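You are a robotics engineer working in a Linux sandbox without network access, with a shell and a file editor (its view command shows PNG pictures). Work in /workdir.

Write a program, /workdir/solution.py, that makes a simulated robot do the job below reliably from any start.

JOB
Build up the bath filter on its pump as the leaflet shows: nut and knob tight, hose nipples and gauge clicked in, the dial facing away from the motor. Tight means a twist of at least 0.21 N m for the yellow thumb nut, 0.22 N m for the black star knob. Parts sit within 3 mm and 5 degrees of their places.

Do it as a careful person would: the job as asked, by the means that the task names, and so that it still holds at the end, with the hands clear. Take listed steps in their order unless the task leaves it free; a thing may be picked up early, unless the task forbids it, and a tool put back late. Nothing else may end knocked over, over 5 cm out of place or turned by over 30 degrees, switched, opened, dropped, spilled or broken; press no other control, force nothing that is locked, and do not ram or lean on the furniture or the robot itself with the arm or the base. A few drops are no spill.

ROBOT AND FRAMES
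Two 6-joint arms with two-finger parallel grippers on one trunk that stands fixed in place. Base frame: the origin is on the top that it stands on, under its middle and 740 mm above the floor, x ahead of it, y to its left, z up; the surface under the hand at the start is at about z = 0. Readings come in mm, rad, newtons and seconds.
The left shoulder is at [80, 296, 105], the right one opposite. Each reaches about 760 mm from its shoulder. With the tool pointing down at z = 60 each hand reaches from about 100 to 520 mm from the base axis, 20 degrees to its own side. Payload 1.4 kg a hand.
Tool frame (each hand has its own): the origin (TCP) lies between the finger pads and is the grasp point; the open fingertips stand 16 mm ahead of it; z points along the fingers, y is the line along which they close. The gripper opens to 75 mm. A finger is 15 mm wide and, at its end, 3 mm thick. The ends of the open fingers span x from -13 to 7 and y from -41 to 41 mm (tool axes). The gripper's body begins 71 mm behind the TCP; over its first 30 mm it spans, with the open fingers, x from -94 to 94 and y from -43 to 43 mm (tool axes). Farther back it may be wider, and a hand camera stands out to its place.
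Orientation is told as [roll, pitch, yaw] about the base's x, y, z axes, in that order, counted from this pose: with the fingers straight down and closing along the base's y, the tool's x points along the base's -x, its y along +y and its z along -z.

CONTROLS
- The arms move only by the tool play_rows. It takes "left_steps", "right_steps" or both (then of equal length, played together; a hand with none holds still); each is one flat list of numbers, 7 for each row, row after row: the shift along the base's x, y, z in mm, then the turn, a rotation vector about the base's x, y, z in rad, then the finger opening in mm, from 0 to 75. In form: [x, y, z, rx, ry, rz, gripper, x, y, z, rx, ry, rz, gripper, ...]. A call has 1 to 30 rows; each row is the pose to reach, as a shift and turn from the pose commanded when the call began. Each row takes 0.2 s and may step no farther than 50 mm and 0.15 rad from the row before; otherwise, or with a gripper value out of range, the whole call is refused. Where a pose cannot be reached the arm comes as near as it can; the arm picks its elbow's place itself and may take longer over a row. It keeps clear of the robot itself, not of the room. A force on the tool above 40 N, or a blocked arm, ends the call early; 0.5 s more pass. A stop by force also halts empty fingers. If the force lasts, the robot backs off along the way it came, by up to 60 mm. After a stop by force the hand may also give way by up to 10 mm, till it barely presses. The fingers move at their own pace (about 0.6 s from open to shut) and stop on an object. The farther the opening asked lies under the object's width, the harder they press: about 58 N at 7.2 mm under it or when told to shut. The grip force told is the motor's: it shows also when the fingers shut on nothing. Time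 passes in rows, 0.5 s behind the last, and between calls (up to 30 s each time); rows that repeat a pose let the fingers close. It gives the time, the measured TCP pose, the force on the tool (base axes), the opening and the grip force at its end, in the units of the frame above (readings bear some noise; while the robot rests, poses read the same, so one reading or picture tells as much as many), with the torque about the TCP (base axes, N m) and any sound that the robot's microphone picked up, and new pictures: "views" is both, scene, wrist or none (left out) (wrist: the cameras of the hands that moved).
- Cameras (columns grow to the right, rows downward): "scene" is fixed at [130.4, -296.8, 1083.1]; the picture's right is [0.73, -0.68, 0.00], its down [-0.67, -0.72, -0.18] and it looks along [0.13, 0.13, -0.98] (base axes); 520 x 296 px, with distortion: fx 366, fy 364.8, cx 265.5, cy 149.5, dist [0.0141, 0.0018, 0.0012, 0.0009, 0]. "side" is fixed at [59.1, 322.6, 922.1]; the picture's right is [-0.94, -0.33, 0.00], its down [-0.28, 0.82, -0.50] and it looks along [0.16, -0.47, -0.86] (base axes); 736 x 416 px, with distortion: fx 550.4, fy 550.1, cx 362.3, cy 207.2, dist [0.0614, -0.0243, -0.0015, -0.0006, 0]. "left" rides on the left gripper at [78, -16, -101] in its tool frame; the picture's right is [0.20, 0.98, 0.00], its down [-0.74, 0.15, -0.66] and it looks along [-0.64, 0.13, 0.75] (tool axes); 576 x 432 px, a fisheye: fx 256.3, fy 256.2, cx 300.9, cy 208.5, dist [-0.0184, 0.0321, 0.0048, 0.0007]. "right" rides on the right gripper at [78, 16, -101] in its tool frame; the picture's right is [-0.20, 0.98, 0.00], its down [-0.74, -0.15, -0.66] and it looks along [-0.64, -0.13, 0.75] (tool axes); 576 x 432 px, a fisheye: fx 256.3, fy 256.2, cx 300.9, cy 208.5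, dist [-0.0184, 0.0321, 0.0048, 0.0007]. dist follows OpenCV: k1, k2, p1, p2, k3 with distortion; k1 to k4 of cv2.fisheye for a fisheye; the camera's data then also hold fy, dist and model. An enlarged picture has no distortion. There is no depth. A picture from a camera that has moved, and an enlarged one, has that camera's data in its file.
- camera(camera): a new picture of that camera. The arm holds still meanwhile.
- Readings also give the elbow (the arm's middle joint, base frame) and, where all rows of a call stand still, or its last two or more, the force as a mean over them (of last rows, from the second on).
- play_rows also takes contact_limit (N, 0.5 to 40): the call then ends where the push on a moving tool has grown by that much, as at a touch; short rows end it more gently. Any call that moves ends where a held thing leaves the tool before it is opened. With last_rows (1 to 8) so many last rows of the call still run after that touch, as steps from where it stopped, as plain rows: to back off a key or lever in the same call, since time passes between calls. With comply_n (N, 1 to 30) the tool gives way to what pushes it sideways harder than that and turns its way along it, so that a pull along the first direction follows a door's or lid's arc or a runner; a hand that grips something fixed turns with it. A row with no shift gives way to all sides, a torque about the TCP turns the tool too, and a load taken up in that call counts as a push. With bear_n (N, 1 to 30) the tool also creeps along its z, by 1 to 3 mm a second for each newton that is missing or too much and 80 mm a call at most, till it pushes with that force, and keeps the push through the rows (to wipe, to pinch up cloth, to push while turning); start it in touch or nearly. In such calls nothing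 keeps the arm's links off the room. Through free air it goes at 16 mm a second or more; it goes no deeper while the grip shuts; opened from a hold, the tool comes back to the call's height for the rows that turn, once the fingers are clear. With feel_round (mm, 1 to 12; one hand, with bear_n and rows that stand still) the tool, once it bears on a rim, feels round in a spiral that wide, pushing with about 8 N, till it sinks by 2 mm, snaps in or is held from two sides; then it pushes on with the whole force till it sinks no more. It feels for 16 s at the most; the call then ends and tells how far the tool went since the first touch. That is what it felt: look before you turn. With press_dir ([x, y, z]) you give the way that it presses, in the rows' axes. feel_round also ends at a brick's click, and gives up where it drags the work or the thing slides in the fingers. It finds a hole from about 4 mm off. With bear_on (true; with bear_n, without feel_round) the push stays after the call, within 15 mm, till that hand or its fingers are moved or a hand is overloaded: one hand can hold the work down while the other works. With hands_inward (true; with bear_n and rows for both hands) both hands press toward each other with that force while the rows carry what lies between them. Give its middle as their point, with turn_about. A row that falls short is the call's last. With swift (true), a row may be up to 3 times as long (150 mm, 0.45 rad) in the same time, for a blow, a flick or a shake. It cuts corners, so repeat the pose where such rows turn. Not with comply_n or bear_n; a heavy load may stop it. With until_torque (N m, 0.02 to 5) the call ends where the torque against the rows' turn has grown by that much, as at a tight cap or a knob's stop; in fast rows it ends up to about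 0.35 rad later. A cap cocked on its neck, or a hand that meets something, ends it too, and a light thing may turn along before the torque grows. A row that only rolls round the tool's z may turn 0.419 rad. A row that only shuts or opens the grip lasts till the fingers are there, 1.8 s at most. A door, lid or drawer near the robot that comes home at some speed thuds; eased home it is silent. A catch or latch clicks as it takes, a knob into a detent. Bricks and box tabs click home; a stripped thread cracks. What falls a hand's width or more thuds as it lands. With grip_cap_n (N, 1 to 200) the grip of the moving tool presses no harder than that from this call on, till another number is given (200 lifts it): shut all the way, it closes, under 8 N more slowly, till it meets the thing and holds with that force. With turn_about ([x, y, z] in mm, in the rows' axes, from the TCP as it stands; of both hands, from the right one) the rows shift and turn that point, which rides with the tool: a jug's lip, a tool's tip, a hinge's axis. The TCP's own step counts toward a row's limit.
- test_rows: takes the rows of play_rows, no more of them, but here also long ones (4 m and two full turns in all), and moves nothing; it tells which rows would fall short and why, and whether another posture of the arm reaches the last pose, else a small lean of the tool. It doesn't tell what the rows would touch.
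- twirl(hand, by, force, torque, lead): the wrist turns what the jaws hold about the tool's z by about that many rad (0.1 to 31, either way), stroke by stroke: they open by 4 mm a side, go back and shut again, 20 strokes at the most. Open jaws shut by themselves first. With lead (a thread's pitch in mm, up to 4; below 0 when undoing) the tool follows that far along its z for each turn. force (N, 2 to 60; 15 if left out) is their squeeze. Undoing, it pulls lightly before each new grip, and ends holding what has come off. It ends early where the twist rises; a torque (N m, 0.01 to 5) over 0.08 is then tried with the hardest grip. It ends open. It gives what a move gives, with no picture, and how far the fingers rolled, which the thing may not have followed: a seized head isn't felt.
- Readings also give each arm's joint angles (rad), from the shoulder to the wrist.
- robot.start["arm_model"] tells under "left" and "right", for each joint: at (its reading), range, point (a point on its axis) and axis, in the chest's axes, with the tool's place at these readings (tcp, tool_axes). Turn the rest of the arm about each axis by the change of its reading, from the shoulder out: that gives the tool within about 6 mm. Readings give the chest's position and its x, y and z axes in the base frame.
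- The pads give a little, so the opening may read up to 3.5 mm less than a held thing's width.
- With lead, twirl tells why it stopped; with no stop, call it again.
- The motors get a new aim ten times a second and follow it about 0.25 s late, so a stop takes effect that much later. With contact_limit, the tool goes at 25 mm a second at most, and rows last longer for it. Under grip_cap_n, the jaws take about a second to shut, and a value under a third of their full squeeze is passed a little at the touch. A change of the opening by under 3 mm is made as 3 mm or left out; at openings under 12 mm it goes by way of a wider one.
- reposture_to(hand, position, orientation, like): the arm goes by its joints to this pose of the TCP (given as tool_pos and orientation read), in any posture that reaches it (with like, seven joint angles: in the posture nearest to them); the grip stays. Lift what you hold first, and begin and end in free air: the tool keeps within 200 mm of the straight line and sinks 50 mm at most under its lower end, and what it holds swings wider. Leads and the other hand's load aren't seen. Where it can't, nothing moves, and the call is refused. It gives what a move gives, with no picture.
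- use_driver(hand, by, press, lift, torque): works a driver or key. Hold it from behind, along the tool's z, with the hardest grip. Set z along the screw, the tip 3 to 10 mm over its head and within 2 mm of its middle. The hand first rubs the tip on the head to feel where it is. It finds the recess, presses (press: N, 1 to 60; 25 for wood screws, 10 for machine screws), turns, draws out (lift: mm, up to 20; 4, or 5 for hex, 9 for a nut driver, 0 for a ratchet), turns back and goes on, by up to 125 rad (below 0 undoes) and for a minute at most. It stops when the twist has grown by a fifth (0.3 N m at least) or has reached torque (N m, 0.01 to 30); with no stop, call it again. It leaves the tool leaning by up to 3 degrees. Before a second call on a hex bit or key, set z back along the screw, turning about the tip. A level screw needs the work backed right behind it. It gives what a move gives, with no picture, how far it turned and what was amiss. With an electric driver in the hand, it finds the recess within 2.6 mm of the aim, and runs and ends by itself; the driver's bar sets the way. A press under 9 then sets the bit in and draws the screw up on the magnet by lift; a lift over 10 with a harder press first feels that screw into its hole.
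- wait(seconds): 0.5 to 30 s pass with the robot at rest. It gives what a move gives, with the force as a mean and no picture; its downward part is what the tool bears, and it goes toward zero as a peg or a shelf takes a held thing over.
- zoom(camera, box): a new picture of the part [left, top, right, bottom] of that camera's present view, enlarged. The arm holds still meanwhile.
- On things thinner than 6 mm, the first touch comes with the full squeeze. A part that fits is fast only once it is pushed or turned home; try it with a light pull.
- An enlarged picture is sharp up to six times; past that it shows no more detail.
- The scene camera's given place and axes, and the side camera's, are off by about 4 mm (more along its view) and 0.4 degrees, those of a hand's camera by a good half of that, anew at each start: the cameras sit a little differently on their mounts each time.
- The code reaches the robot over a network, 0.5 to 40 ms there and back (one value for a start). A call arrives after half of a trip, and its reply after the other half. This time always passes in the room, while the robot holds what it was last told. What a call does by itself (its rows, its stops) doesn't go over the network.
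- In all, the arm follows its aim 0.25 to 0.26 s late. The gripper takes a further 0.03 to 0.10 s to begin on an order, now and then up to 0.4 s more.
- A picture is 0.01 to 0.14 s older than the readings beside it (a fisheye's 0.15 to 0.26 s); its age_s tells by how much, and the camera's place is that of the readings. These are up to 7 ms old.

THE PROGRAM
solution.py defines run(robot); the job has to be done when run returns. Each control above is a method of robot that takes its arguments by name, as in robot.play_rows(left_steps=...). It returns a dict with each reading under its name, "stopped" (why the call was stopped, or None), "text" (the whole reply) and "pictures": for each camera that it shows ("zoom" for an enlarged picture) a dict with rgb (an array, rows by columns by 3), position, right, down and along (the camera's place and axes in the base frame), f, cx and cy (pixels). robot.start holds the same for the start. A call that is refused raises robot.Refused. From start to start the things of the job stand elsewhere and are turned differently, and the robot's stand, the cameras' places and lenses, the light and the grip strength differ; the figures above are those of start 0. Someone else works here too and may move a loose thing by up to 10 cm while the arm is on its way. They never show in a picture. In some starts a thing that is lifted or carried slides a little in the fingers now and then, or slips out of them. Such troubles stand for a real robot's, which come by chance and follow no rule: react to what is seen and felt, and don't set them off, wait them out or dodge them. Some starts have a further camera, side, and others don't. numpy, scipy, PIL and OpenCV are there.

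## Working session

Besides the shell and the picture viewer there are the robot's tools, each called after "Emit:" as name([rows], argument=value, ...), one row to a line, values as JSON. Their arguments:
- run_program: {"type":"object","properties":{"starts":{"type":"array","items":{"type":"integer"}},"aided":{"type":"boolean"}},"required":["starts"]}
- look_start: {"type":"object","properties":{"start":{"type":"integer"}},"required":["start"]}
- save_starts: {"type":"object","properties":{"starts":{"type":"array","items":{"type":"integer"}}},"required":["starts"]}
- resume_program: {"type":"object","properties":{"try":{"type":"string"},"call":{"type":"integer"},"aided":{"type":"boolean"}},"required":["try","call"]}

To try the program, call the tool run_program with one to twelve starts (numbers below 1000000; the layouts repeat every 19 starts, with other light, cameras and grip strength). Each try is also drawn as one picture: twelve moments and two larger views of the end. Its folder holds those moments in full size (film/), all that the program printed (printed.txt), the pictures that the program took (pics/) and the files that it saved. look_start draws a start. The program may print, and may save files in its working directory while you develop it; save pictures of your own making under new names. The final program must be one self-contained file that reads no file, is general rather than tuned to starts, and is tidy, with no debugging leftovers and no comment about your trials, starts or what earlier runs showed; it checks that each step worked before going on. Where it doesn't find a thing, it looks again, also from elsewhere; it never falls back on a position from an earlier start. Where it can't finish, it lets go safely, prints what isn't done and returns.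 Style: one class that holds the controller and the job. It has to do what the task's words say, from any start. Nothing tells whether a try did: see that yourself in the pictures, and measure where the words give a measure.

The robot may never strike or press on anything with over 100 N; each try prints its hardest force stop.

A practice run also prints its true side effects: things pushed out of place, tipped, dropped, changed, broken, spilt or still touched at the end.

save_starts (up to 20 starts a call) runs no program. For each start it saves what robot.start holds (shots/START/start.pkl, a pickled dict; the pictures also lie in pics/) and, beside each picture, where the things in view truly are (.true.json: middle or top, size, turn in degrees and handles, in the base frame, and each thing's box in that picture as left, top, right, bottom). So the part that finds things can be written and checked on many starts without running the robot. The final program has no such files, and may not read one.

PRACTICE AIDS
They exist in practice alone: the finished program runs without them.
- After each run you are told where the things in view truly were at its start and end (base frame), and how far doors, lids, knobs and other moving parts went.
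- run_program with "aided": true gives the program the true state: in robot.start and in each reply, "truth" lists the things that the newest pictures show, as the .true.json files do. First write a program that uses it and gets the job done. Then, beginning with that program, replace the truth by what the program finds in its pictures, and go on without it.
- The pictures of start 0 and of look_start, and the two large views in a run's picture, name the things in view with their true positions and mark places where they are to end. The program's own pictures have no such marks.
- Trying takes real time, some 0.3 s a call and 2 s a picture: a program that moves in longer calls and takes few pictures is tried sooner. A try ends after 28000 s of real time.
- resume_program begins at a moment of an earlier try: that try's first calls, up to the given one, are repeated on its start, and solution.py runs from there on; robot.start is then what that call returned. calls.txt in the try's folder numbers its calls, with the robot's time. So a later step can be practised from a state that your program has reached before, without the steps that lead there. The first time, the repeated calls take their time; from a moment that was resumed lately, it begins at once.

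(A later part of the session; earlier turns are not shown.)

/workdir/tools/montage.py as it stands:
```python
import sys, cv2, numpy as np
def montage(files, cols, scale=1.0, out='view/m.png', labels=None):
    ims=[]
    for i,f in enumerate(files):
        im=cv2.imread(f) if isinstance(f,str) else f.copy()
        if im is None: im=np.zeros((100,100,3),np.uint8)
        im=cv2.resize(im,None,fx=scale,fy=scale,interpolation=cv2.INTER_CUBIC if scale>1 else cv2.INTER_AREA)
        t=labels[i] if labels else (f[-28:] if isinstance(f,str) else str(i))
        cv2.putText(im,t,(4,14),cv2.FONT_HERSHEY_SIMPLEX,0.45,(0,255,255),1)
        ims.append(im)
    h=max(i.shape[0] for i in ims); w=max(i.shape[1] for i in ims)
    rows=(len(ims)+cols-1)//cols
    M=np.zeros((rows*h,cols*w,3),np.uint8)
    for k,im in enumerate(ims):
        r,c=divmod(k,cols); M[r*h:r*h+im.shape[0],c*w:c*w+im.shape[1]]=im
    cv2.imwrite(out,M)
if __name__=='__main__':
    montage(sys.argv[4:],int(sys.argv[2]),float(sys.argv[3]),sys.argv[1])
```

View /workdir/view/m1.png

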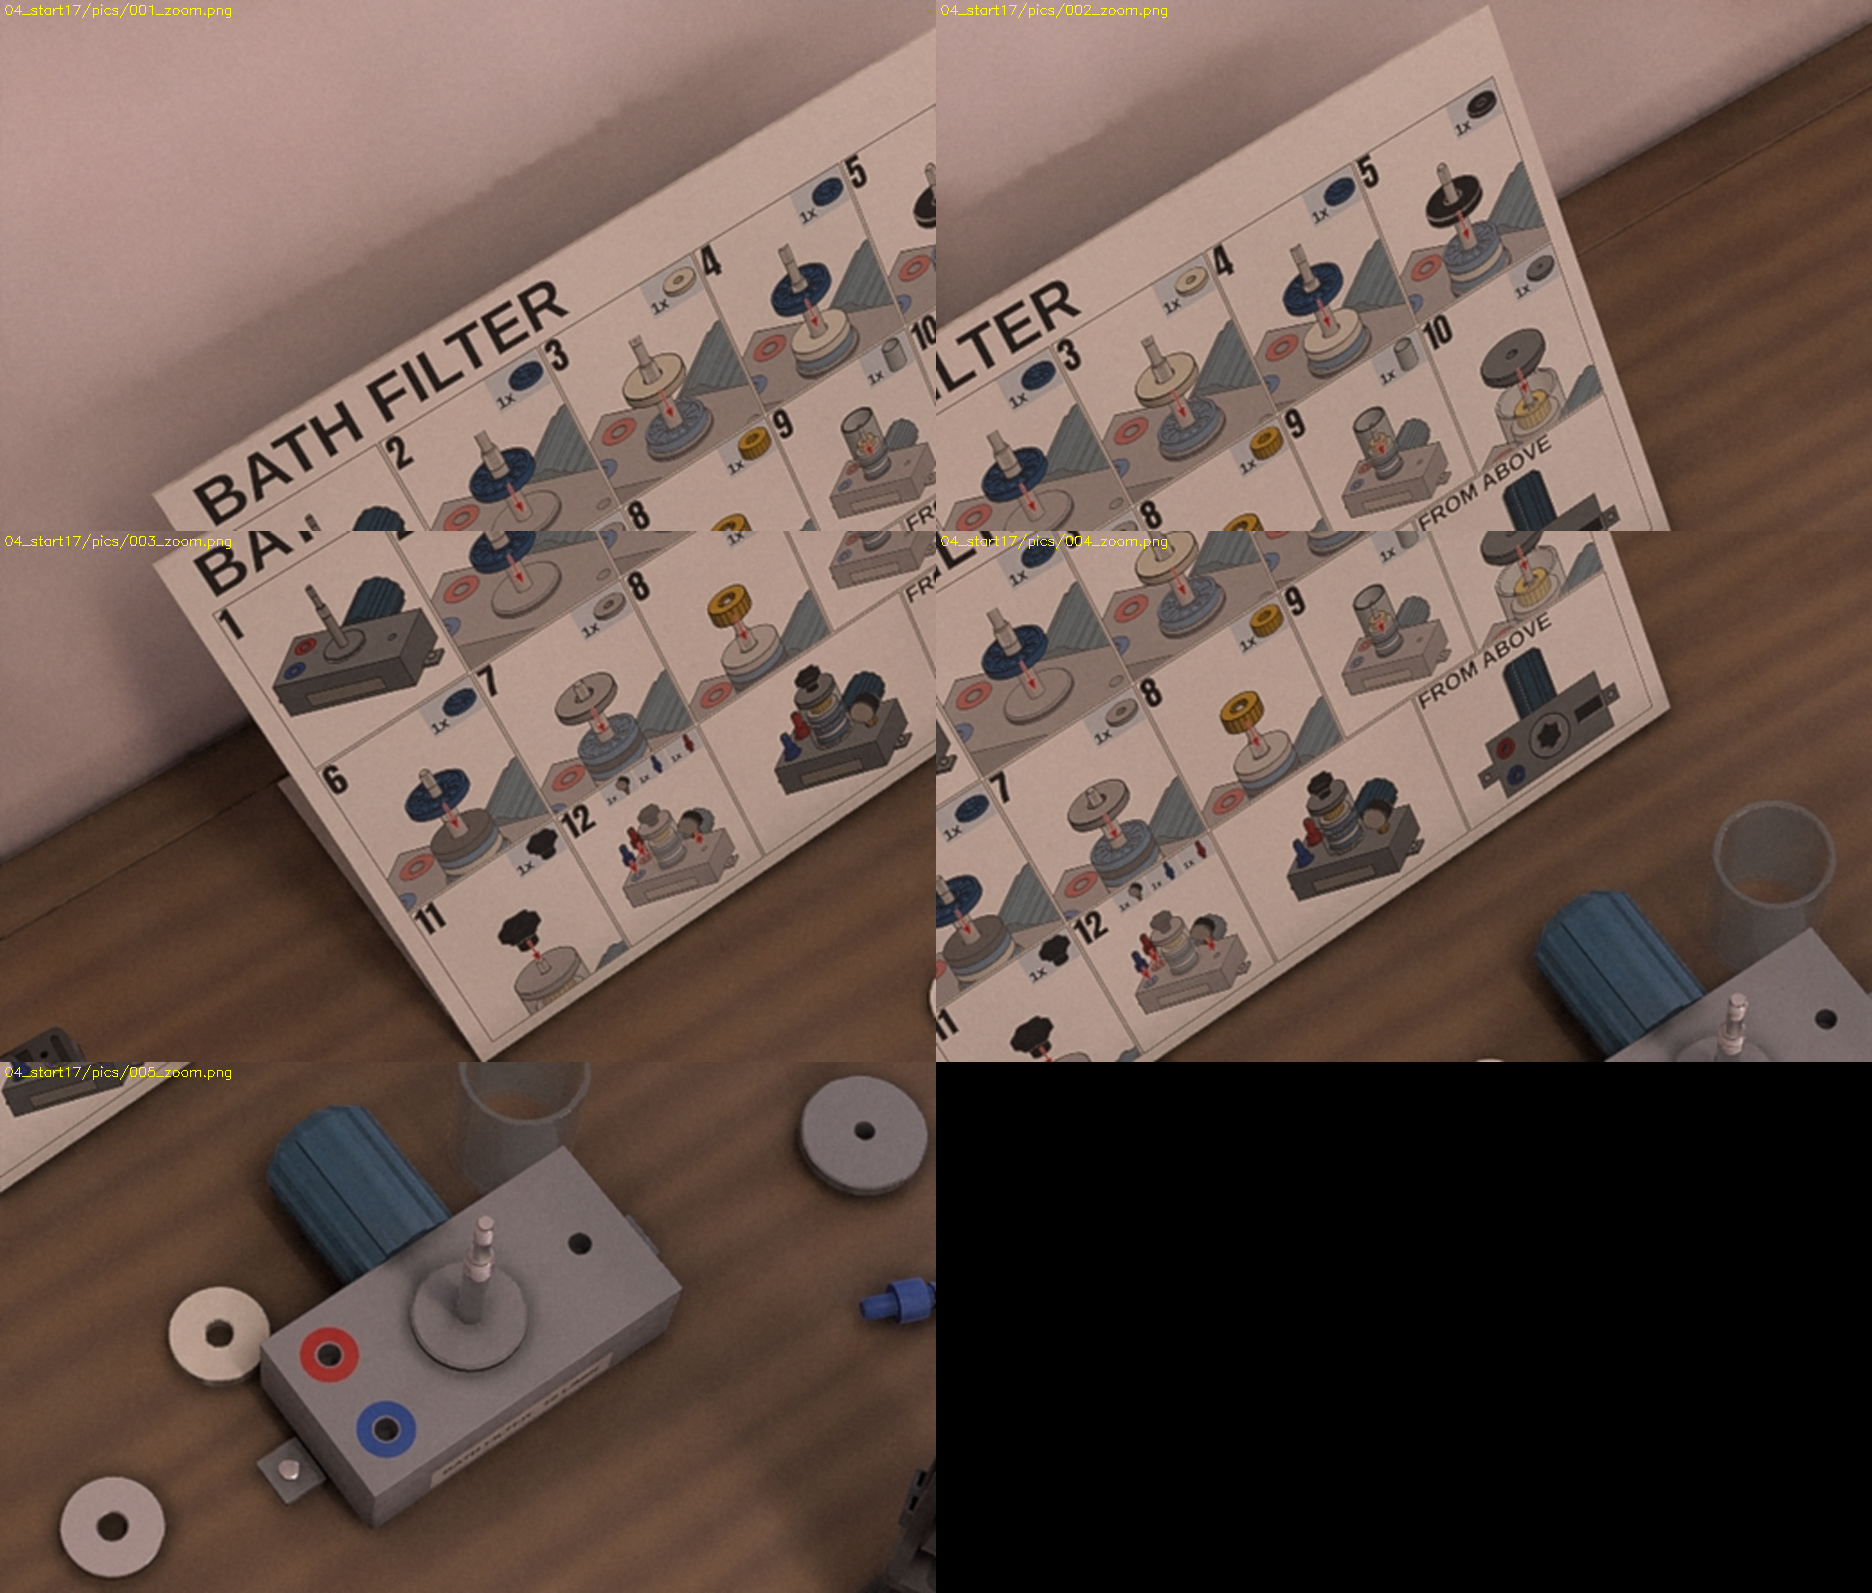

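```bash
cd /workdir
cat > tools/kin.py <<'E'
import numpy as np, pickle
from scipy.spatial.transform import Rotation as Ro
D0=np.diag([-1.,1,-1])
def rot(v): return Ro.from_rotvec(v).as_matrix()
def rpy2R(o): return Ro.from_euler('xyz',o).as_matrix()@D0
class Kin:
    def __init__(s,m,chest=np.array([0,0,105.])):
        I=[0,1,3,4,5,6]
        s.at=np.array(m['at'])[I]; s.rng=np.array(m['range'])[I]; s.pt=np.array(m['point'])[I]+chest; s.ax=np.array(m['axis'])[I]
        s.ax/=np.linalg.norm(s.ax,axis=1)[:,None]
        s.p=np.array(m['tcp'])+chest; R=np.array(m['tool_axes']).T
        u,_,vt=np.linalg.svd(R); s.R=u@vt
    def fk(s,q,full=False):
        R=np.eye(3); t=np.zeros(3); P=[];A=[]
        for i in range(6):
            P.append(R@s.pt[i]+t); A.append(R@s.ax[i])
            Ri=rot(s.ax[i]*(q[i]-s.at[i]))
            t=t+R@(s.pt[i]-Ri@s.pt[i]); R=R@Ri
        if full: return R@s.p+t,R@s.R,np.array(P),np.array(A)
        return R@s.p+t,R@s.R
    def ik(s,p,R,q0=None,it=60):
        q=(s.at if q0 is None else q0).copy()
        for _ in range(it):
            pp,RR,P,A=s.fk(q,True)
            e=np.r_[p-pp,200*Ro.from_matrix(R@RR.T).as_rotvec()]
            if np.abs(e).max()<0.02: break
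            J=np.vstack([np.cross(A,pp-P).T,200*A.T])
            dq=np.linalg.solve(J.T@J+25*np.eye(6),J.T@e)
            dq*=min(1,0.4/np.abs(dq).max())
            q=np.clip(q+dq,s.rng[:,0],s.rng[:,1])
        return q,np.linalg.norm(e)
if __name__=='__main__':
    np.set_printoptions(precision=2,suppress=True,linewidth=200)
    d=pickle.load(open('/workdir/shots/0/start.pkl','rb'))
    k=Kin(d['arm_model']['right'])
    print(k.fk(np.array([0,0,np.pi/2,0,np.pi/2,0]),True))
    for lean in (-45,-30,-15,0,15,30,45,60):
        print('lean',lean)
        for z in (15,70,120,160,200,240):
            ok=[]
            for r in range(40,720,10):
                R=rot(np.array([0,-np.radians(lean),0]))@D0
                q,e=k.ik(np.array([60+r,-300,z]),R)
                if e<0.5: ok.append(r)
            print('  z',z,(min(ok),max(ok)) if ok else None)
E
python3 tools/kin.py
```

```text
(array([ 565.31, -300.03,  385.02]), array([[-0.,  0.,  1.],
       [ 0.,  1., -0.],
       [-1.,  0., -0.]]), array([[  60.  , -300.  ,   64.1 ],
       [  80.  , -299.98,  105.  ],
       [  79.99, -299.94,  369.02],
       [ 324.96, -299.99,  429.04],
       [ 399.  , -300.06,  468.6 ],
       [ 434.26, -300.02,  429.09]]), array([[ 0.,  0.,  1.],
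       [ 0.,  1.,  0.],
       [ 0.,  1.,  0.],
       [ 0.,  1., -0.],
       [-0.,  0., -1.],
       [ 1., -0., -0.]]))
lean -45
  z 15 (40, 210)
  z 70 (40, 130)
  z 120 None
  z 160 None
  z 200 None
  z 240 None
lean -30
  z 15 (40, 290)
  z 70 (40, 230)
  z 120 None
  z 160 None
  z 200 None
  z 240 None
lean -15
  z 15 (40, 380)
  z 70 (40, 340)
  z 120 (90, 250)
  z 160 None
  z 200 None
  z 240 None
lean 0
  z 15 (40, 460)
  z 70 (40, 430)
  z 120 (60, 390)
  z 160 (130, 320)
  z 200 None
  z 240 None
lean 15
  z 15 (40, 530)
  z 70 (40, 510)
  z 120 (50, 480)
  z 160 (80, 450)
  z 200 (130, 400)
  z 240 None
lean 30
  z 15 (60, 590)
  z 70 (40, 580)
  z 120 (40, 550)
  z 160 (60, 530)
  z 200 (80, 500)
  z 240 (120, 460)
lean 45
  z 15 (130, 660)
  z 70 (100, 640)
  z 120 (40, 620)
  z 160 (40, 600)
  z 200 (50, 580)
  z 240 (70, 550)
lean 60
  z 15 (260, 710)
  z 70 (170, 700)
  z 120 (140, 690)
  z 160 (90, 670)
  z 200 (40, 650)
  z 240 (40, 630)
```

```bash
cd /workdir; cat > tools/base.py <<'E'
import numpy as np, pickle, time, os
from scipy.spatial.transform import Rotation as Ro
D0=np.diag([-1.,1,-1])
def rot(v): return Ro.from_rotvec(v).as_matrix()
def rvec(R): return Ro.from_matrix(R).as_rotvec()
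def rpy2R(o): return Ro.from_euler('xyz',o).as_matrix()@D0
def ori(yaw,lean,roll=0):
    return rot([0,0,np.radians(yaw)])@rot([0,-np.radians(lean),0])@D0@rot([0,0,np.radians(roll)])
np.set_printoptions(precision=2,suppress=True,linewidth=200)
class B:
    def __init__(s,robot):
        s.r=robot; s.last=robot.start; s.g={'left':75,'right':75}; s.log=[]
    def pose(s,h): return np.array(s.last[h+'_tool_pos']),rpy2R(s.last[h+'_orientation'])
    def rows(s,h,rows,**k):
        s.last=s.r.play_rows(**{h+'_steps':[float(x) for r in rows for x in r]},**k)
        if s.last['stopped']: print('STOP',s.last['stopped'])
        return s.last
    def rel(s,h,d,w=(0,0,0),g=None,v=40,extra=0,**k):
        d=np.array(d,float); w=np.array(w,float)
        if g is not None: s.g[h]=g
        n=int(max(1,np.ceil(np.linalg.norm(d)/v),np.ceil(np.linalg.norm(w)/0.14)))
        return s.rows(h,[[*(d*min(1,i/n)),*(w*min(1,i/n)),s.g[h]] for i in range(1,n+1+extra)],**k)
    def go(s,h,p,R,n=1,verbose=True,**k):
        for i in range(n):
            p0,R0=s.pose(h)
            s.rel(h,np.array(p)-p0,rvec(R@R0.T),**k)
            p0,R0=s.pose(h)
            if verbose: print('  go',i,'err',p0-p,np.degrees(rvec(R0@R.T)),'F',s.last[h+'_force'],'t',s.last['t'])
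    def cam(s,c,tag=''):
        r=s.r.camera(camera=c); s.log.append((tag,dict(s.last,pictures=r['pictures']))); return r['pictures'][c]
    def zoom(s,c,box,tag=''):
        r=s.r.zoom(camera=c,box=[float(b) for b in box]); s.log.append((tag,dict(s.last,pictures=r['pictures']))); return r['pictures']['zoom']
    def save(s,n='log.pkl'): pickle.dump(s.log,open(n,'wb'))
E
cat > solution.py <<'E'
import sys; sys.path.insert(0,'/workdir/tools')
from base import *
def run(robot):
    b=B(robot); h='right'
    print(os.getcwd())
    t0=time.time()
    b.go(h,[330,-298,190],ori(0,20),1)
    for (p,R) in [([278,-205,200],ori(23,20)),([278,-205,185],ori(23,5)),([250,-230,160],ori(23,0)),([230,-150,130],ori(40,0)),([240,-280,110],ori(0,0)),([278,-205,200],ori(23,20,50)),([278,-205,200],ori(23,20,-50)),([215,-230,100],ori(23,35)),([215,-230,200],ori(23,35))]:
        print(p)
        b.go(h,p,R,4)
        print(b.last[h+'_joint angles'])
        b.cam(h); b.zoom(h,[170,40,430,300])
        print('real',time.time()-t0)
    print(b.last['text'])
    b.save()
E
```

```text
(no output)
```

Emit:
run_program(starts=[12])

```text
start 12: the program ran to its end; ended at 35 s after 55 calls; force stops 2, the hardest at 52 N; side effects: none; picture: runs/005_start12/film.png
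truly, at the start (base frame, mm): blue filter grid middle [317.0, 189.0, 4.0], turned 49.0 degrees; white filter disc middle [234.0, 88.0, 4.0], turned 102.0 degrees; blue filter grid middle [91.0, -128.0, 4.0], turned 2.0 degrees; black carbon disc middle [365.0, 1.0, 4.0], turned 90.0 degrees; blue filter grid middle [193.0, -38.0, 4.0], turned 47.0 degrees; steel press plate middle [189.0, -165.0, 4.0], turned -141.0 degrees; clear filter sleeve middle [422.0, -277.0, 40.0], turned 170.0 degrees; grey filter lid middle [340.0, -349.0, 7.0], turned 2.0 degrees; yellow thumb nut middle [100.0, -484.0, 7.0], turned 107.0 degrees; black star knob middle [162.0, -394.0, 15.0], turned -65.0 degrees; red hose nipple middle [416.0, -401.0, 9.0], turned 67.0 degrees; blue hose nipple middle [214.0, -252.0, 9.0], turned 175.0 degrees; pressure gauge middle [527.0, -516.0, 10.0], turned -72.0 degrees; filter leaflet middle [575.0, -175.0, 133.0], turned -88.0 degrees; fittings holder middle [278.0, -555.0, 12.0], turned -90.0 degrees; green lens middle [328.0, -713.0, 23.0], turned -90.0 degrees
truly, at the end (base frame, mm): blue filter grid middle [317.0, 189.0, 4.0], turned 49.0 degrees; white filter disc middle [234.0, 88.0, 4.0], turned 102.0 degrees; blue filter grid middle [91.0, -128.0, 4.0], turned 2.0 degrees; black carbon disc middle [365.0, 1.0, 4.0], turned 90.0 degrees; blue filter grid middle [193.0, -38.0, 4.0], turned 47.0 degrees; steel press plate middle [189.0, -165.0, 4.0], turned -141.0 degrees; clear filter sleeve middle [422.0, -277.0, 40.0], turned 170.0 degrees; grey filter lid middle [340.0, -349.0, 7.0], turned 2.0 degrees; yellow thumb nut middle [100.0, -484.0, 7.0], turned 107.0 degrees; black star knob middle [162.0, -394.0, 15.0], turned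 -65.0 degrees; red hose nipple middle [416.0, -401.0, 9.0], turned 67.0 degrees; blue hose nipple middle [214.0, -252.0, 9.0], turned 175.0 degrees; pressure gauge middle [527.0, -516.0, 10.0], turned -72.0 degrees; filter leaflet middle [575.0, -175.0, 133.0], turned -88.0 degrees; fittings holder middle [278.0, -555.0, 12.0], turned -90.0 degrees
.4, 0.4, -0.4] t 17.9
  go 3 err [ 0.6 -0.6  0.3] [-0.46 -0.11 -0.29] F [1.8, -2.0, 1.3] t 18.6
[0.093, -0.178, 0.0, 2.046, 1.274, 1.58, 0.098]
real 24.105582237243652
[278, -205, 200]
  go 0 err [-1.9  0.1  0.1] [0.23 0.18 0.41] F [1.2, -0.6, 1.5] t 20.2
  go 1 err [0.3 0.3 0.1] [ 0.3   0.07 -0.02] F [-2.4, -0.6, -2.0] t 20.9
  go 2 err [ 0.5  0.3 -0.1] [-0.19 -0.24 -0.37] F [4.1, -0.9, 1.8] t 21.6
  go 3 err [ 0.4 -0.7 -0.1] [-0.24 -0.22  0.01] F [0.6, 0.6, 0.8] t 22.3
[0.251, -0.29, 0.0, 1.789, 1.295, 1.524, 0.728]
real 28.926208019256592
[278, -205, 200]
  go 0 err [-0.3  0.6 -0.4] [-0.08  0.48 -0.33] F [2.2, 0.3, 3.0] t 25.5
  go 1 err [ 0.3  0.7 -0.5] [-0.09  0.02  0.25] F [2.7, 0.5, 2.3] t 26.2
  go 2 err [-0.1  0.2  0.1] [-0.12 -0.09  0.23] F [0.9, 0.6, 0.0] t 26.9
  go 3 err [ 0.7 -0.7  0.9] [ 0.1  -0.15 -0.06] F [-1.2, -1.3, -2.4] t 27.6
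[0.571, -0.286, 0.0, 1.782, 1.299, 1.63, -0.712]
real 34.65587496757507
[215, -230, 100]
  go 0 err [11.9  3.4 18.7] [-5.45  0.85  8.73] F [1.0, 1.1, 2.9] t 29.4
  go 1 err [11.4  2.5 19. ] [-5.15  0.85  8.2 ] F [0.1, 2.1, 1.0] t 30.1
  go 2 err [12.2  3.2 18.6] [-5.15  0.85  8.26] F [0.1, 1.5, 0.9] t 30.8
  go 3 err [12.1  3.2 18.6] [-5.15  0.85  8.26] F [-0.7, 0.1, -0.1] t 31.6
[0.452, -0.735, 0.0, 2.368, 0.948, 1.581, -0.12]
real 40.67492175102234
[215, -230, 200]
  go 0 err [-0.5 -0.5 -1.7] [ 0.   -0.01  0.32] F [-0.1, -1.7, -4.9] t 32.7
  go 1 err [ 0.4 -0.1  1.4] [ 0.05 -0.11 -0.08] F [0.0, -2.0, -2.0] t 33.4
  go 2 err [ 0.2 -0.1  0.6] [ 0.05 -0.11 -0.08] F [1.1, -1.6, 0.2] t 34.2
  go 3 err [-0.5  0.  -0.3] [ 0.   -0.01 -0.08] F [0.9, -0.3, 2.1] t 34.9
[0.438, -0.721, 0.0, 2.042, 1.211, 1.592, 0.031]
real 45.1993989944458
t: 34.9
left_tool_pos: [399.7, 297.8, 119.3]
left_orientation: [-0.004, -0.005, 0.002]
left_force: [-0.3, -0.1, -0.3]
left_wrist_torque: [-0.01, 0.0, 0.0]
left_grip_width: 75.0
left_finger_force: 0.0
left_joint angles: [0.003, 0.431, 0.0, 1.319, 1.386, 1.567, 0.007]
left_elbow: [189.8, 299.2, 345.0]
right_tool_pos: [214.5, -230.0, 199.7]
right_orientation: [0.0, -0.611, 0.4]
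right_force: [0.9, -0.3, 2.1]
right_wrist_torque: [0.0, 0.05, 0.05]
right_grip_width: 75.0
right_finger_force: 0.0
right_joint angles: [0.438, -0.721, 0.0, 2.042, 1.211, 1.592, 0.031]
right_elbow: [-80.2, -364.9, 303.1]
right joints allow a turn about the tool's z of: [2.443, -2.443]
chest position: [0.0, 0.1, 105.0]
chest axes: [[1.0, 0.0, 0.0], [0.0, 1.0, 0.0], [0.0, 0.0, 1.0]]
stops so far: 2, the hardest at 52 N
```

```bash
cd /workdir; cat runs/*_start12/printed.txt
```

```text
/workdir/runs/005_start12
  go 0 err [ 0.  -0.5  0.9] [ 0.16  0.29 -0.06] F [3.6, 0.3, 2.9] t 1.2
[278, -205, 200]
  go 0 err [ 2.7  1.1 -0.1] [ 0.11 -0.26 -0.02] F [2.0, 0.2, 1.1] t 2.3
  go 1 err [-1.  -0.2  0.2] [-0.28 -0.3   0.18] F [2.7, -0.3, 1.1] t 3.0
  go 2 err [-0.5  0.3 -0.9] [-0.24  0.02 -0.16] F [1.1, 0.3, 1.5] t 3.7
  go 3 err [-0.7 -0.4  0.2] [ 0.24 -0.15 -0.25] F [2.0, 2.7, 1.1] t 4.4
[0.41, -0.244, 0.0, 1.735, 1.3, 1.573, 0.012]
real 5.105692625045776
[278, -205, 185]
  go 0 err [0.2 0.6 0.7] [0.26 0.13 0.12] F [-3.8, -2.4, -4.5] t 5.4
  go 1 err [-1.  -0.6 -0.7] [0.19 0.28 0.11] F [2.8, 1.4, 1.9] t 6.1
  go 2 err [-0.6 -0.7 -0.8] [-0.34  0.06  0.18] F [-1.7, -1.3, -0.8] t 6.8
  go 3 err [0.8 1.  0.3] [ 0.04 -0.09 -0.2 ] F [-2.5, -1.2, -3.4] t 7.5
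[0.412, -0.014, 0.0, 1.587, 1.48, 1.573, 0.014]
real 9.340192794799805
[250, -230, 160]
  go 0 err [-1.1 -0.4  1.1] [-0.17 -0.19 -0.31] F [2.8, 3.7, 2.6] t 8.5
  go 1 err [ 0.  -0.7 -0.1] [-0.26  0.02  0.09] F [-1.8, -0.5, -1.9] t 9.2
  go 2 err [ 1.  -0.3 -1.1] [ 0.15 -0.06 -0.02] F [-0.6, -0.4, 0.9] t 9.9
  go 3 err [ 1.3  0.3 -0.2] [ 0.17 -0.11  0.09] F [-2.2, -1.3, -0.9] t 10.7
[0.36, -0.089, 0.0, 1.772, 1.456, 1.569, -0.044]
real 13.835631608963013
[230, -150, 130]
  go 0 err [  5.6 -35.    7.9] [-9.72 -3.2   0.02] F [4.0, -13.1, 5.2] t 11.8
  go 1 err [  5.5 -32.4   4. ] [-9.53 -2.87 -0.21] F [8.4, -18.3, 26.7] t 12.7
STOP stopped in row 2 (right hand): the force on the tool passed its limit at 52 N (the readings are from after the stop); the commanded pose is now the measured one
  go 2 err [  5.6 -46.    7.5] [-13.22  -4.25   0.12] F [1.2, -0.8, 1.5] t 13.6
  go 3 err [  5.2 -36.2   4.9] [-10.12  -3.29  -0.87] F [4.8, -14.6, 9.9] t 14.5
[0.705, -0.014, 0.0, 1.826, 1.403, 1.74, 0.028]
real 19.186057567596436
[240, -280, 110]
STOP stopped in row 3 (right hand): the force on the tool passed its limit at 40 N (the readings are from after the stop); the commanded pose is now the measured one
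  go 0 err [-9.  92.  18.4] [-4.22 -1.51 32.06] F [-1.4, -2.2, -1.2] t 15.6
  go 1 err [-2.1  8.1 -1.2] [2.98 0.08 0.97] F [2.6, 1.0, 2.4] t 17.2
  go 2 err [ 2.9 -4.3 -0.4] [-1.84 -0.5  -0.7 ] F [-0.4, 0.4, -0.4] t 17.9
  go 3 err [ 0.6 -0.6  0.3] [-0.46 -0.11 -0.29] F [1.8, -2.0, 1.3] t 18.6
[0.093, -0.178, 0.0, 2.046, 1.274, 1.58, 0.098]
real 24.105582237243652
[278, -205, 200]
  go 0 err [-1.9  0.1  0.1] [0.23 0.18 0.41] F [1.2, -0.6, 1.5] t 20.2
  go 1 err [0.3 0.3 0.1] [ 0.3   0.07 -0.02] F [-2.4, -0.6, -2.0] t 20.9
  go 2 err [ 0.5  0.3 -0.1] [-0.19 -0.24 -0.37] F [4.1, -0.9, 1.8] t 21.6
  go 3 err [ 0.4 -0.7 -0.1] [-0.24 -0.22  0.01] F [0.6, 0.6, 0.8] t 22.3
[0.251, -0.29, 0.0, 1.789, 1.295, 1.524, 0.728]
real 28.926208019256592
[278, -205, 200]
  go 0 err [-0.3  0.6 -0.4] [-0.08  0.48 -0.33] F [2.2, 0.3, 3.0] t 25.5
  go 1 err [ 0.3  0.7 -0.5] [-0.09  0.02  0.25] F [2.7, 0.5, 2.3] t 26.2
  go 2 err [-0.1  0.2  0.1] [-0.12 -0.09  0.23] F [0.9, 0.6, 0.0] t 26.9
  go 3 err [ 0.7 -0.7  0.9] [ 0.1  -0.15 -0.06] F [-1.2, -1.3, -2.4] t 27.6
[0.571, -0.286, 0.0, 1.782, 1.299, 1.63, -0.712]
real 34.65587496757507
[215, -230, 100]
  go 0 err [11.9  3.4 18.7] [-5.45  0.85  8.73] F [1.0, 1.1, 2.9] t 29.4
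  go 1 err [11.4  2.5 19. ] [-5.15  0.85  8.2 ] F [0.1, 2.1, 1.0] t 30.1
  go 2 err [12.2  3.2 18.6] [-5.15  0.85  8.26] F [0.1, 1.5, 0.9] t 30.8
  go 3 err [12.1  3.2 18.6] [-5.15  0.85  8.26] F [-0.7, 0.1, -0.1] t 31.6
[0.452, -0.735, 0.0, 2.368, 0.948, 1.581, -0.12]
real 40.67492175102234
[215, -230, 200]
  go 0 err [-0.5 -0.5 -1.7] [ 0.   -0.01  0.32] F [-0.1, -1.7, -4.9] t 32.7
  go 1 err [ 0.4 -0.1  1.4] [ 0.05 -0.11 -0.08] F [0.0, -2.0, -2.0] t 33.4
  go 2 err [ 0.2 -0.1  0.6] [ 0.05 -0.11 -0.08] F [1.1, -1.6, 0.2] t 34.2
  go 3 err [-0.5  0.  -0.3] [ 0.   -0.01 -0.08] F [0.9, -0.3, 2.1] t 34.9
[0.438, -0.721, 0.0, 2.042, 1.211, 1.592, 0.031]
real 45.1993989944458
t: 34.9
left_tool_pos: [399.7, 297.8, 119.3]
left_orientation: [-0.004, -0.005, 0.002]
left_force: [-0.3, -0.1, -0.3]
left_wrist_torque: [-0.01, 0.0, 0.0]
left_grip_width: 75.0
left_finger_force: 0.0
left_joint angles: [0.003, 0.431, 0.0, 1.319, 1.386, 1.567, 0.007]
left_elbow: [189.8, 299.2, 345.0]
right_tool_pos: [214.5, -230.0, 199.7]
right_orientation: [0.0, -0.611, 0.4]
right_force: [0.9, -0.3, 2.1]
right_wrist_torque: [0.0, 0.05, 0.05]
right_grip_width: 75.0
right_finger_force: 0.0
right_joint angles: [0.438, -0.721, 0.0, 2.042, 1.211, 1.592, 0.031]
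right_elbow: [-80.2, -364.9, 303.1]
right joints allow a turn about the tool's z of: [2.443, -2.443]
chest position: [0.0, 0.1, 105.0]
chest axes: [[1.0, 0.0, 0.0], [0.0, 1.0, 0.0], [0.0, 0.0, 1.0]]
stops so far: 2, the hardest at 52 N
```

```bash
cd /workdir; ls runs/005_start12/pics | grep png | tr '\n' ' '; python3 tools/montage.py view/m1.png 3 1.0 $(ls runs/005_start12/pics/*_right.png | tail -9); python3 tools/montage.py view/m2.png 3 1.0 $(ls runs/005_start12/pics/*_zoom.png | tail -9)
```

```text
000_left.png 000_right.png 000_scene.png 000_side.png 006_right.png 007_zoom.png 013_right.png 014_zoom.png 020_right.png 021_zoom.png 026_right.png 027_zoom.png 033_right.png 034_zoom.png 040_right.png 041_zoom.png 047_right.png 048_zoom.png 053_right.png 054_zoom.png 060_right.png 061_zoom.png 
```

View /workdir/view/m1.png

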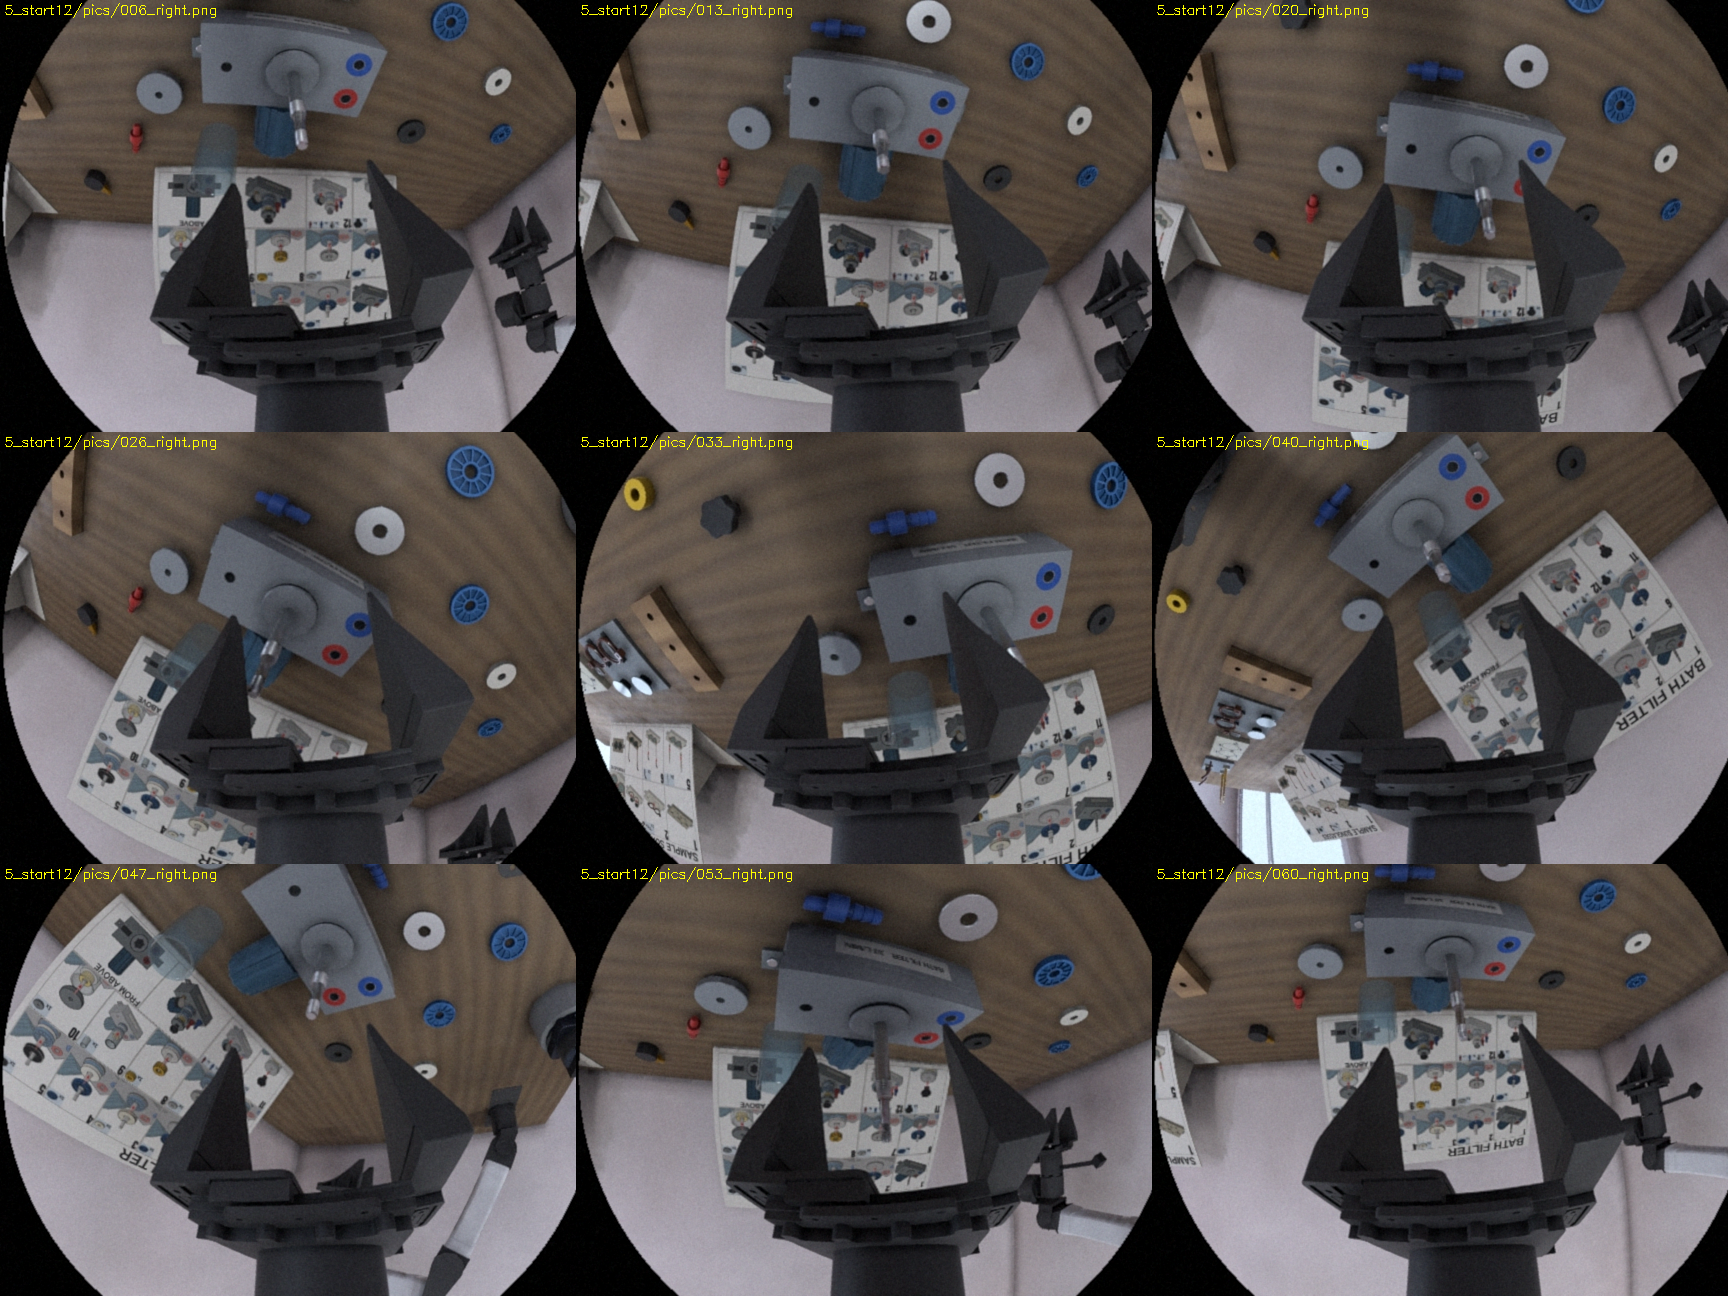

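View /workdir/runs/005_start12/film.png

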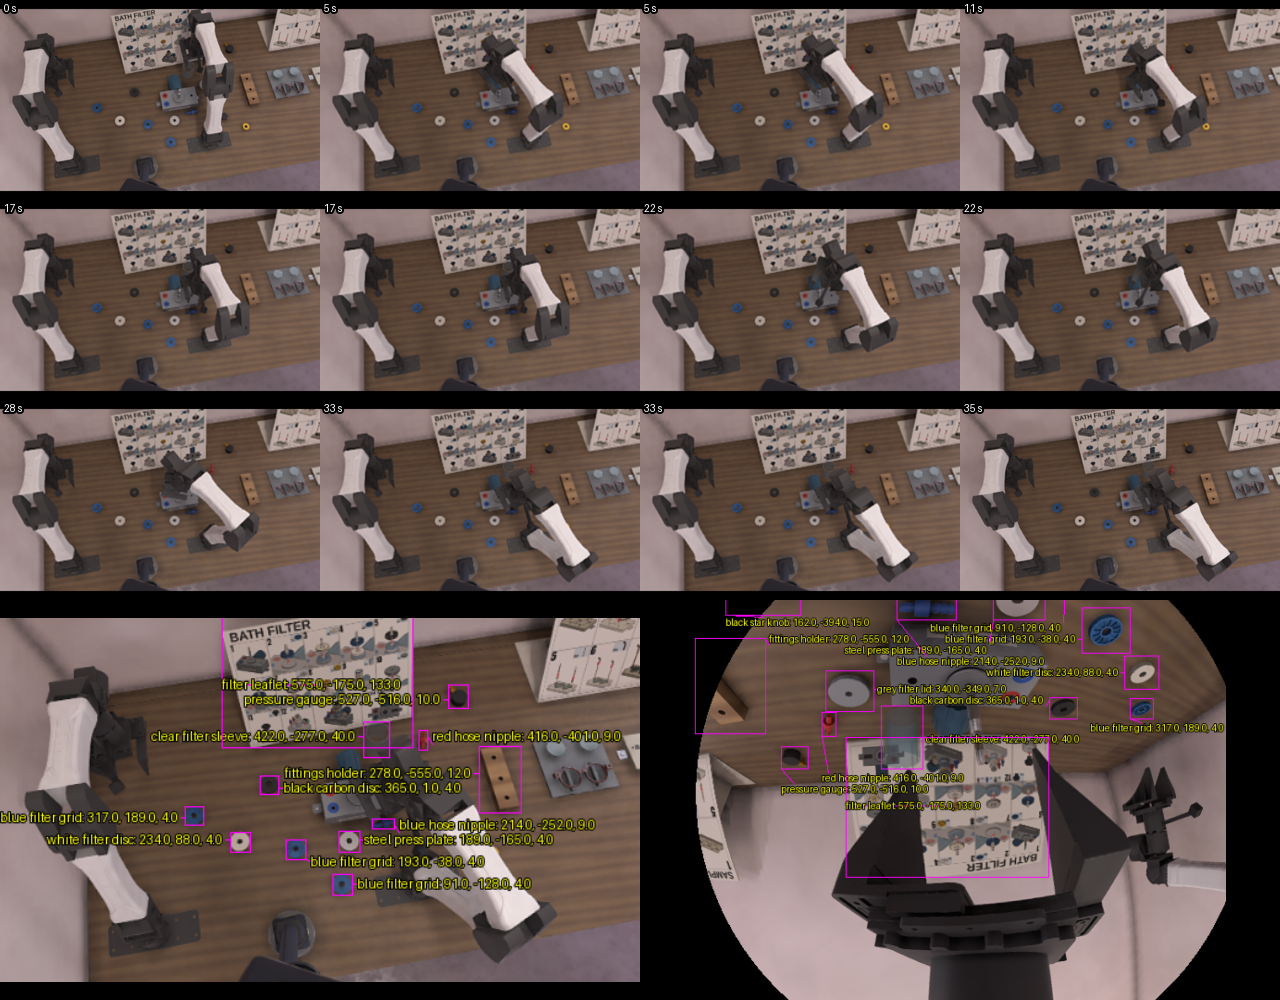

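```bash
cd /workdir; cat > tools/vis0.py <<'E'
import numpy as np, cv2
from scipy.spatial.transform import Rotation as Ro
from scipy import ndimage as ndi
def rot(v): return Ro.from_rotvec(v).as_matrix()
def rvec(R): return Ro.from_matrix(R).as_rotvec()
def campose(pic):
    R=np.array([pic['right'],pic['down'],pic['along']],float).T
    u,_,vt=np.linalg.svd(R); return np.array(pic['position'],float),u@vt
def proj(pic,P,pose=None):
    c,R=pose if pose is not None else campose(pic)
    X=(np.atleast_2d(P)-c)@R
    m=pic.get('model')
    if m=='fisheye':
        r=np.hypot(X[:,0],X[:,1])+1e-9; th=np.arctan2(r,X[:,2]); k=pic['dist']
        td=th*(1+k[0]*th**2+k[1]*th**4+k[2]*th**6+k[3]*th**8)
        x,y=X[:,0]/r*td,X[:,1]/r*td
    else:
        x,y=X[:,0]/X[:,2],X[:,1]/X[:,2]
        if m=='radial':
            k=pic['dist']; r2=x*x+y*y; g=1+k[0]*r2+k[1]*r2**2+k[4]*r2**3
            x,y=x*g+2*k[2]*x*y+k[3]*(r2+2*x*x), y*g+k[2]*(r2+2*y*y)+2*k[3]*x*y
    return np.c_[pic['f']*x+pic['cx'],pic.get('fy',pic['f'])*y+pic['cy']]
def ray(pic,uv,pose=None):
    c,R=pose if pose is not None else campose(pic)
    uv=np.atleast_2d(uv).astype(float)
    x=(uv[:,0]-pic['cx'])/pic['f']; y=(uv[:,1]-pic['cy'])/pic.get('fy',pic['f'])
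    m=pic.get('model')
    if m=='fisheye':
        td=np.hypot(x,y)+1e-9; th=td.copy(); k=pic['dist']
        for _ in range(20): th=td/(1+k[0]*th**2+k[1]*th**4+k[2]*th**6+k[3]*th**8)
        d=np.c_[x/td*np.sin(th),y/td*np.sin(th),np.cos(th)]
    else:
        if m=='radial':
            x0,y0=x.copy(),y.copy(); k=pic['dist']
            for _ in range(10):
                r2=x*x+y*y; g=1+k[0]*r2+k[1]*r2**2+k[4]*r2**3
                x,y=(x0-2*k[2]*x*y-k[3]*(r2+2*x*x))/g,(y0-k[2]*(r2+2*y*y)-2*k[3]*x*y)/g
        d=np.c_[x,y,np.ones_like(x)]; d/=np.linalg.norm(d,axis=1)[:,None]
    return d@R.T
def hit(pic,uv,z,pose=None):
    c,R=pose if pose is not None else campose(pic)
    d=ray(pic,uv,(c,R)); return c+d*((z-c[2])/d[:,2])[:,None]
E
cat > /tmp/a.py <<'E'
import sys; sys.path.insert(0,'/workdir/tools')
from vis0 import *
import pickle
from scipy.optimize import least_squares
np.set_printoptions(precision=2,suppress=True,linewidth=200)
log=pickle.load(open('/workdir/runs/005_start12/log.pkl','rb'))
L=[l for t,l in log if 'right' in l['pictures']]
T=dict(g1=[317,189,8],w=[234,88,8],g2=[91,-128,8],b=[365,1,8],g3=[193,-38,8],s=[189,-165,8],lid=[340,-349,14],nut=[100,-484,14],knob=[162,-394,29])
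obs=[dict(g1=(501,134),w=(498,82),b=(411,131),g3=(449,21),lid=(158,95),R=(345,98),B=(359,64),G=(226,66)),
dict(g1=(511,177),w=(503,120),b=(421,178),g3=(451,62),s=(353,21),lid=(172,129),R=(354,139),B=(367,102),G=(238,101)),
dict(g1=(518,209),w=(514,158),g3=(467,104),s=(374,66),lid=(187,168),B=(387,152),G=(259,149)),
dict(g1=(490,296),w=(501,245),g3=(469,174),g2=(470,39),s=(380,99),lid=(168,140),R=(335,222),B=(359,193),G=(230,145)),
dict(b=(525,188),g3=(535,53),s=(425,48),lid=(260,225),nut=(59,62),knob=(142,86),R=(465,185),B=(472,144),G=(333,188)),
dict(b=(420,32),lid=(210,184),nut=(23,171),R=(325,66),B=(300,35),G=(222,131)),
dict(b=(338,189),g3=(439,151),g2=(510,79),s=(424,67),R=(334,133),B=(370,122),G=(294,27)),
dict(g1=(483,183),w=(498,153),g3=(478,108),s=(393,54),lid=(144,133),R=(350,174),G=(230,144)),
dict(g1=(484,117),w=(486,80),b=(400,116),g3=(446,34),lid=(168,100),R=(342,104),B=(358,81),G=(237,86))]
def res(x):
    F=dict(T); F['R']=x[0:3];F['B']=x[3:6];F['G']=x[6:9]; r=[]
    for i,(l,o) in enumerate(zip(L,obs)):
        pic=l['pictures']['right']; c,R=campose(pic); d=x[9+6*i:15+6*i]
        r.append((proj(pic,np.array([F[k] for k in o],float),(c+d[:3],rot(d[3:])@R))-np.array(list(o.values()))).ravel())
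    return np.concatenate(r)
x0=np.r_[300,-145,45,255,-145,45,278,-270,45,np.zeros(54)]
s=least_squares(res,x0,loss='soft_l1'); x=s.x
print(x[:9],np.sqrt(np.mean(s.fun**2)))
from base import rpy2R
for i,l in enumerate(L):
    d=x[9+6*i:15+6*i]; pic=l['pictures']['right']; c,R=campose(pic); p=np.array(l['right_tool_pos']); Rt=rpy2R(l['right_orientation'])
    print('dcam',d[:3],'rot',np.degrees(d[3:]),'rot(tool)',Rt.T@np.degrees(d[3:]),'dTCP',c+d[:3]+rot(d[3:])@(p-c)-p,'q',l['right_joint angles'])
E
python3 /tmp/a.py
```

```text
[ 303.42 -140.44   52.03  261.25 -140.44   52.25  282.2  -261.74   52.26] 0.4891848586791782
dcam [-2.99 -3.86  5.  ] rot [0.58 2.04 0.26] rot(tool) [-1.33  1.65  0.22] dTCP [-5.54 -2.7   1.58] q [0.41, -0.244, 0.0, 1.735, 1.3, 1.573, 0.012]
dcam [-2.07 -5.58  5.99] rot [ 0.8   1.76 -0.03] rot(tool) [-1.41  1.31  0.16] dTCP [-4.94 -4.31  3.67] q [0.412, -0.014, 0.0, 1.587, 1.48, 1.573, 0.014]
dcam [-3.97 -3.84  5.58] rot [ 1.12  0.89 -0.36] rot(tool) [-1.37  0.38  0.37] dTCP [-5.42 -2.38  4.7 ] q [0.36, -0.089, 0.0, 1.772, 1.456, 1.569, -0.044]
dcam [ 0.9  -6.07  9.98] rot [-1.27  1.96 -0.82] rot(tool) [-0.3   2.43  0.39] dTCP [-2.35 -9.39  7.08] q [0.705, -0.014, 0.0, 1.826, 1.403, 1.74, 0.028]
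dcam [-1.5  -1.3   7.74] rot [ 1.16  1.   -0.55] rot(tool) [-1.15  1.01  0.54] dTCP [-3.42 -0.01  6.04] q [0.093, -0.178, 0.0, 2.046, 1.274, 1.58, 0.098]
dcam [-3.59 -3.81  6.7 ] rot [1.06 1.8  0.57] rot(tool) [-0.19  2.16  0.04] dTCP [-5.8  -1.38  3.16] q [0.251, -0.29, 0.0, 1.789, 1.295, 1.524, 0.728]
dcam [-3.33 -7.44  0.13] rot [0.59 1.75 0.35] rot(tool) [-1.88 -0.09  0.1 ] dTCP [-6.06 -6.3  -1.01] q [0.571, -0.286, 0.0, 1.782, 1.299, 1.63, -0.712]
dcam [-3.19 -5.4   0.14] rot [0.32 1.35 0.74] rot(tool) [-1.26  0.93 -0.18] dTCP [-4.82 -3.71 -2.22] q [0.452, -0.735, 0.0, 2.368, 0.948, 1.581, -0.12]
dcam [-6.86 -5.47 -0.3 ] rot [0.39 1.02 0.53] rot(tool) [-0.92  0.79  0.  ] dTCP [-7.83 -4.15 -2.17] q [0.438, -0.721, 0.0, 2.042, 1.211, 1.592, 0.031]
```

```bash
cd /workdir; P=runs/005_start12/pics; python3 tools/montage.py view/m2.png 3 1.0 $P/014_zoom.png $P/021_zoom.png $P/054_zoom.png; cat $P/054_zoom.json
```

```text
{"position": [115.3, -272.0, 161.0], "right": [-0.3658, 0.9301, 0.034], "down": [0.2827, 0.0762, 0.9562], "along": [0.8867, 0.3594, -0.2909], "f": 433.9, "cx": 290.3, "cy": 385.3, "age_s": 0.228}
```

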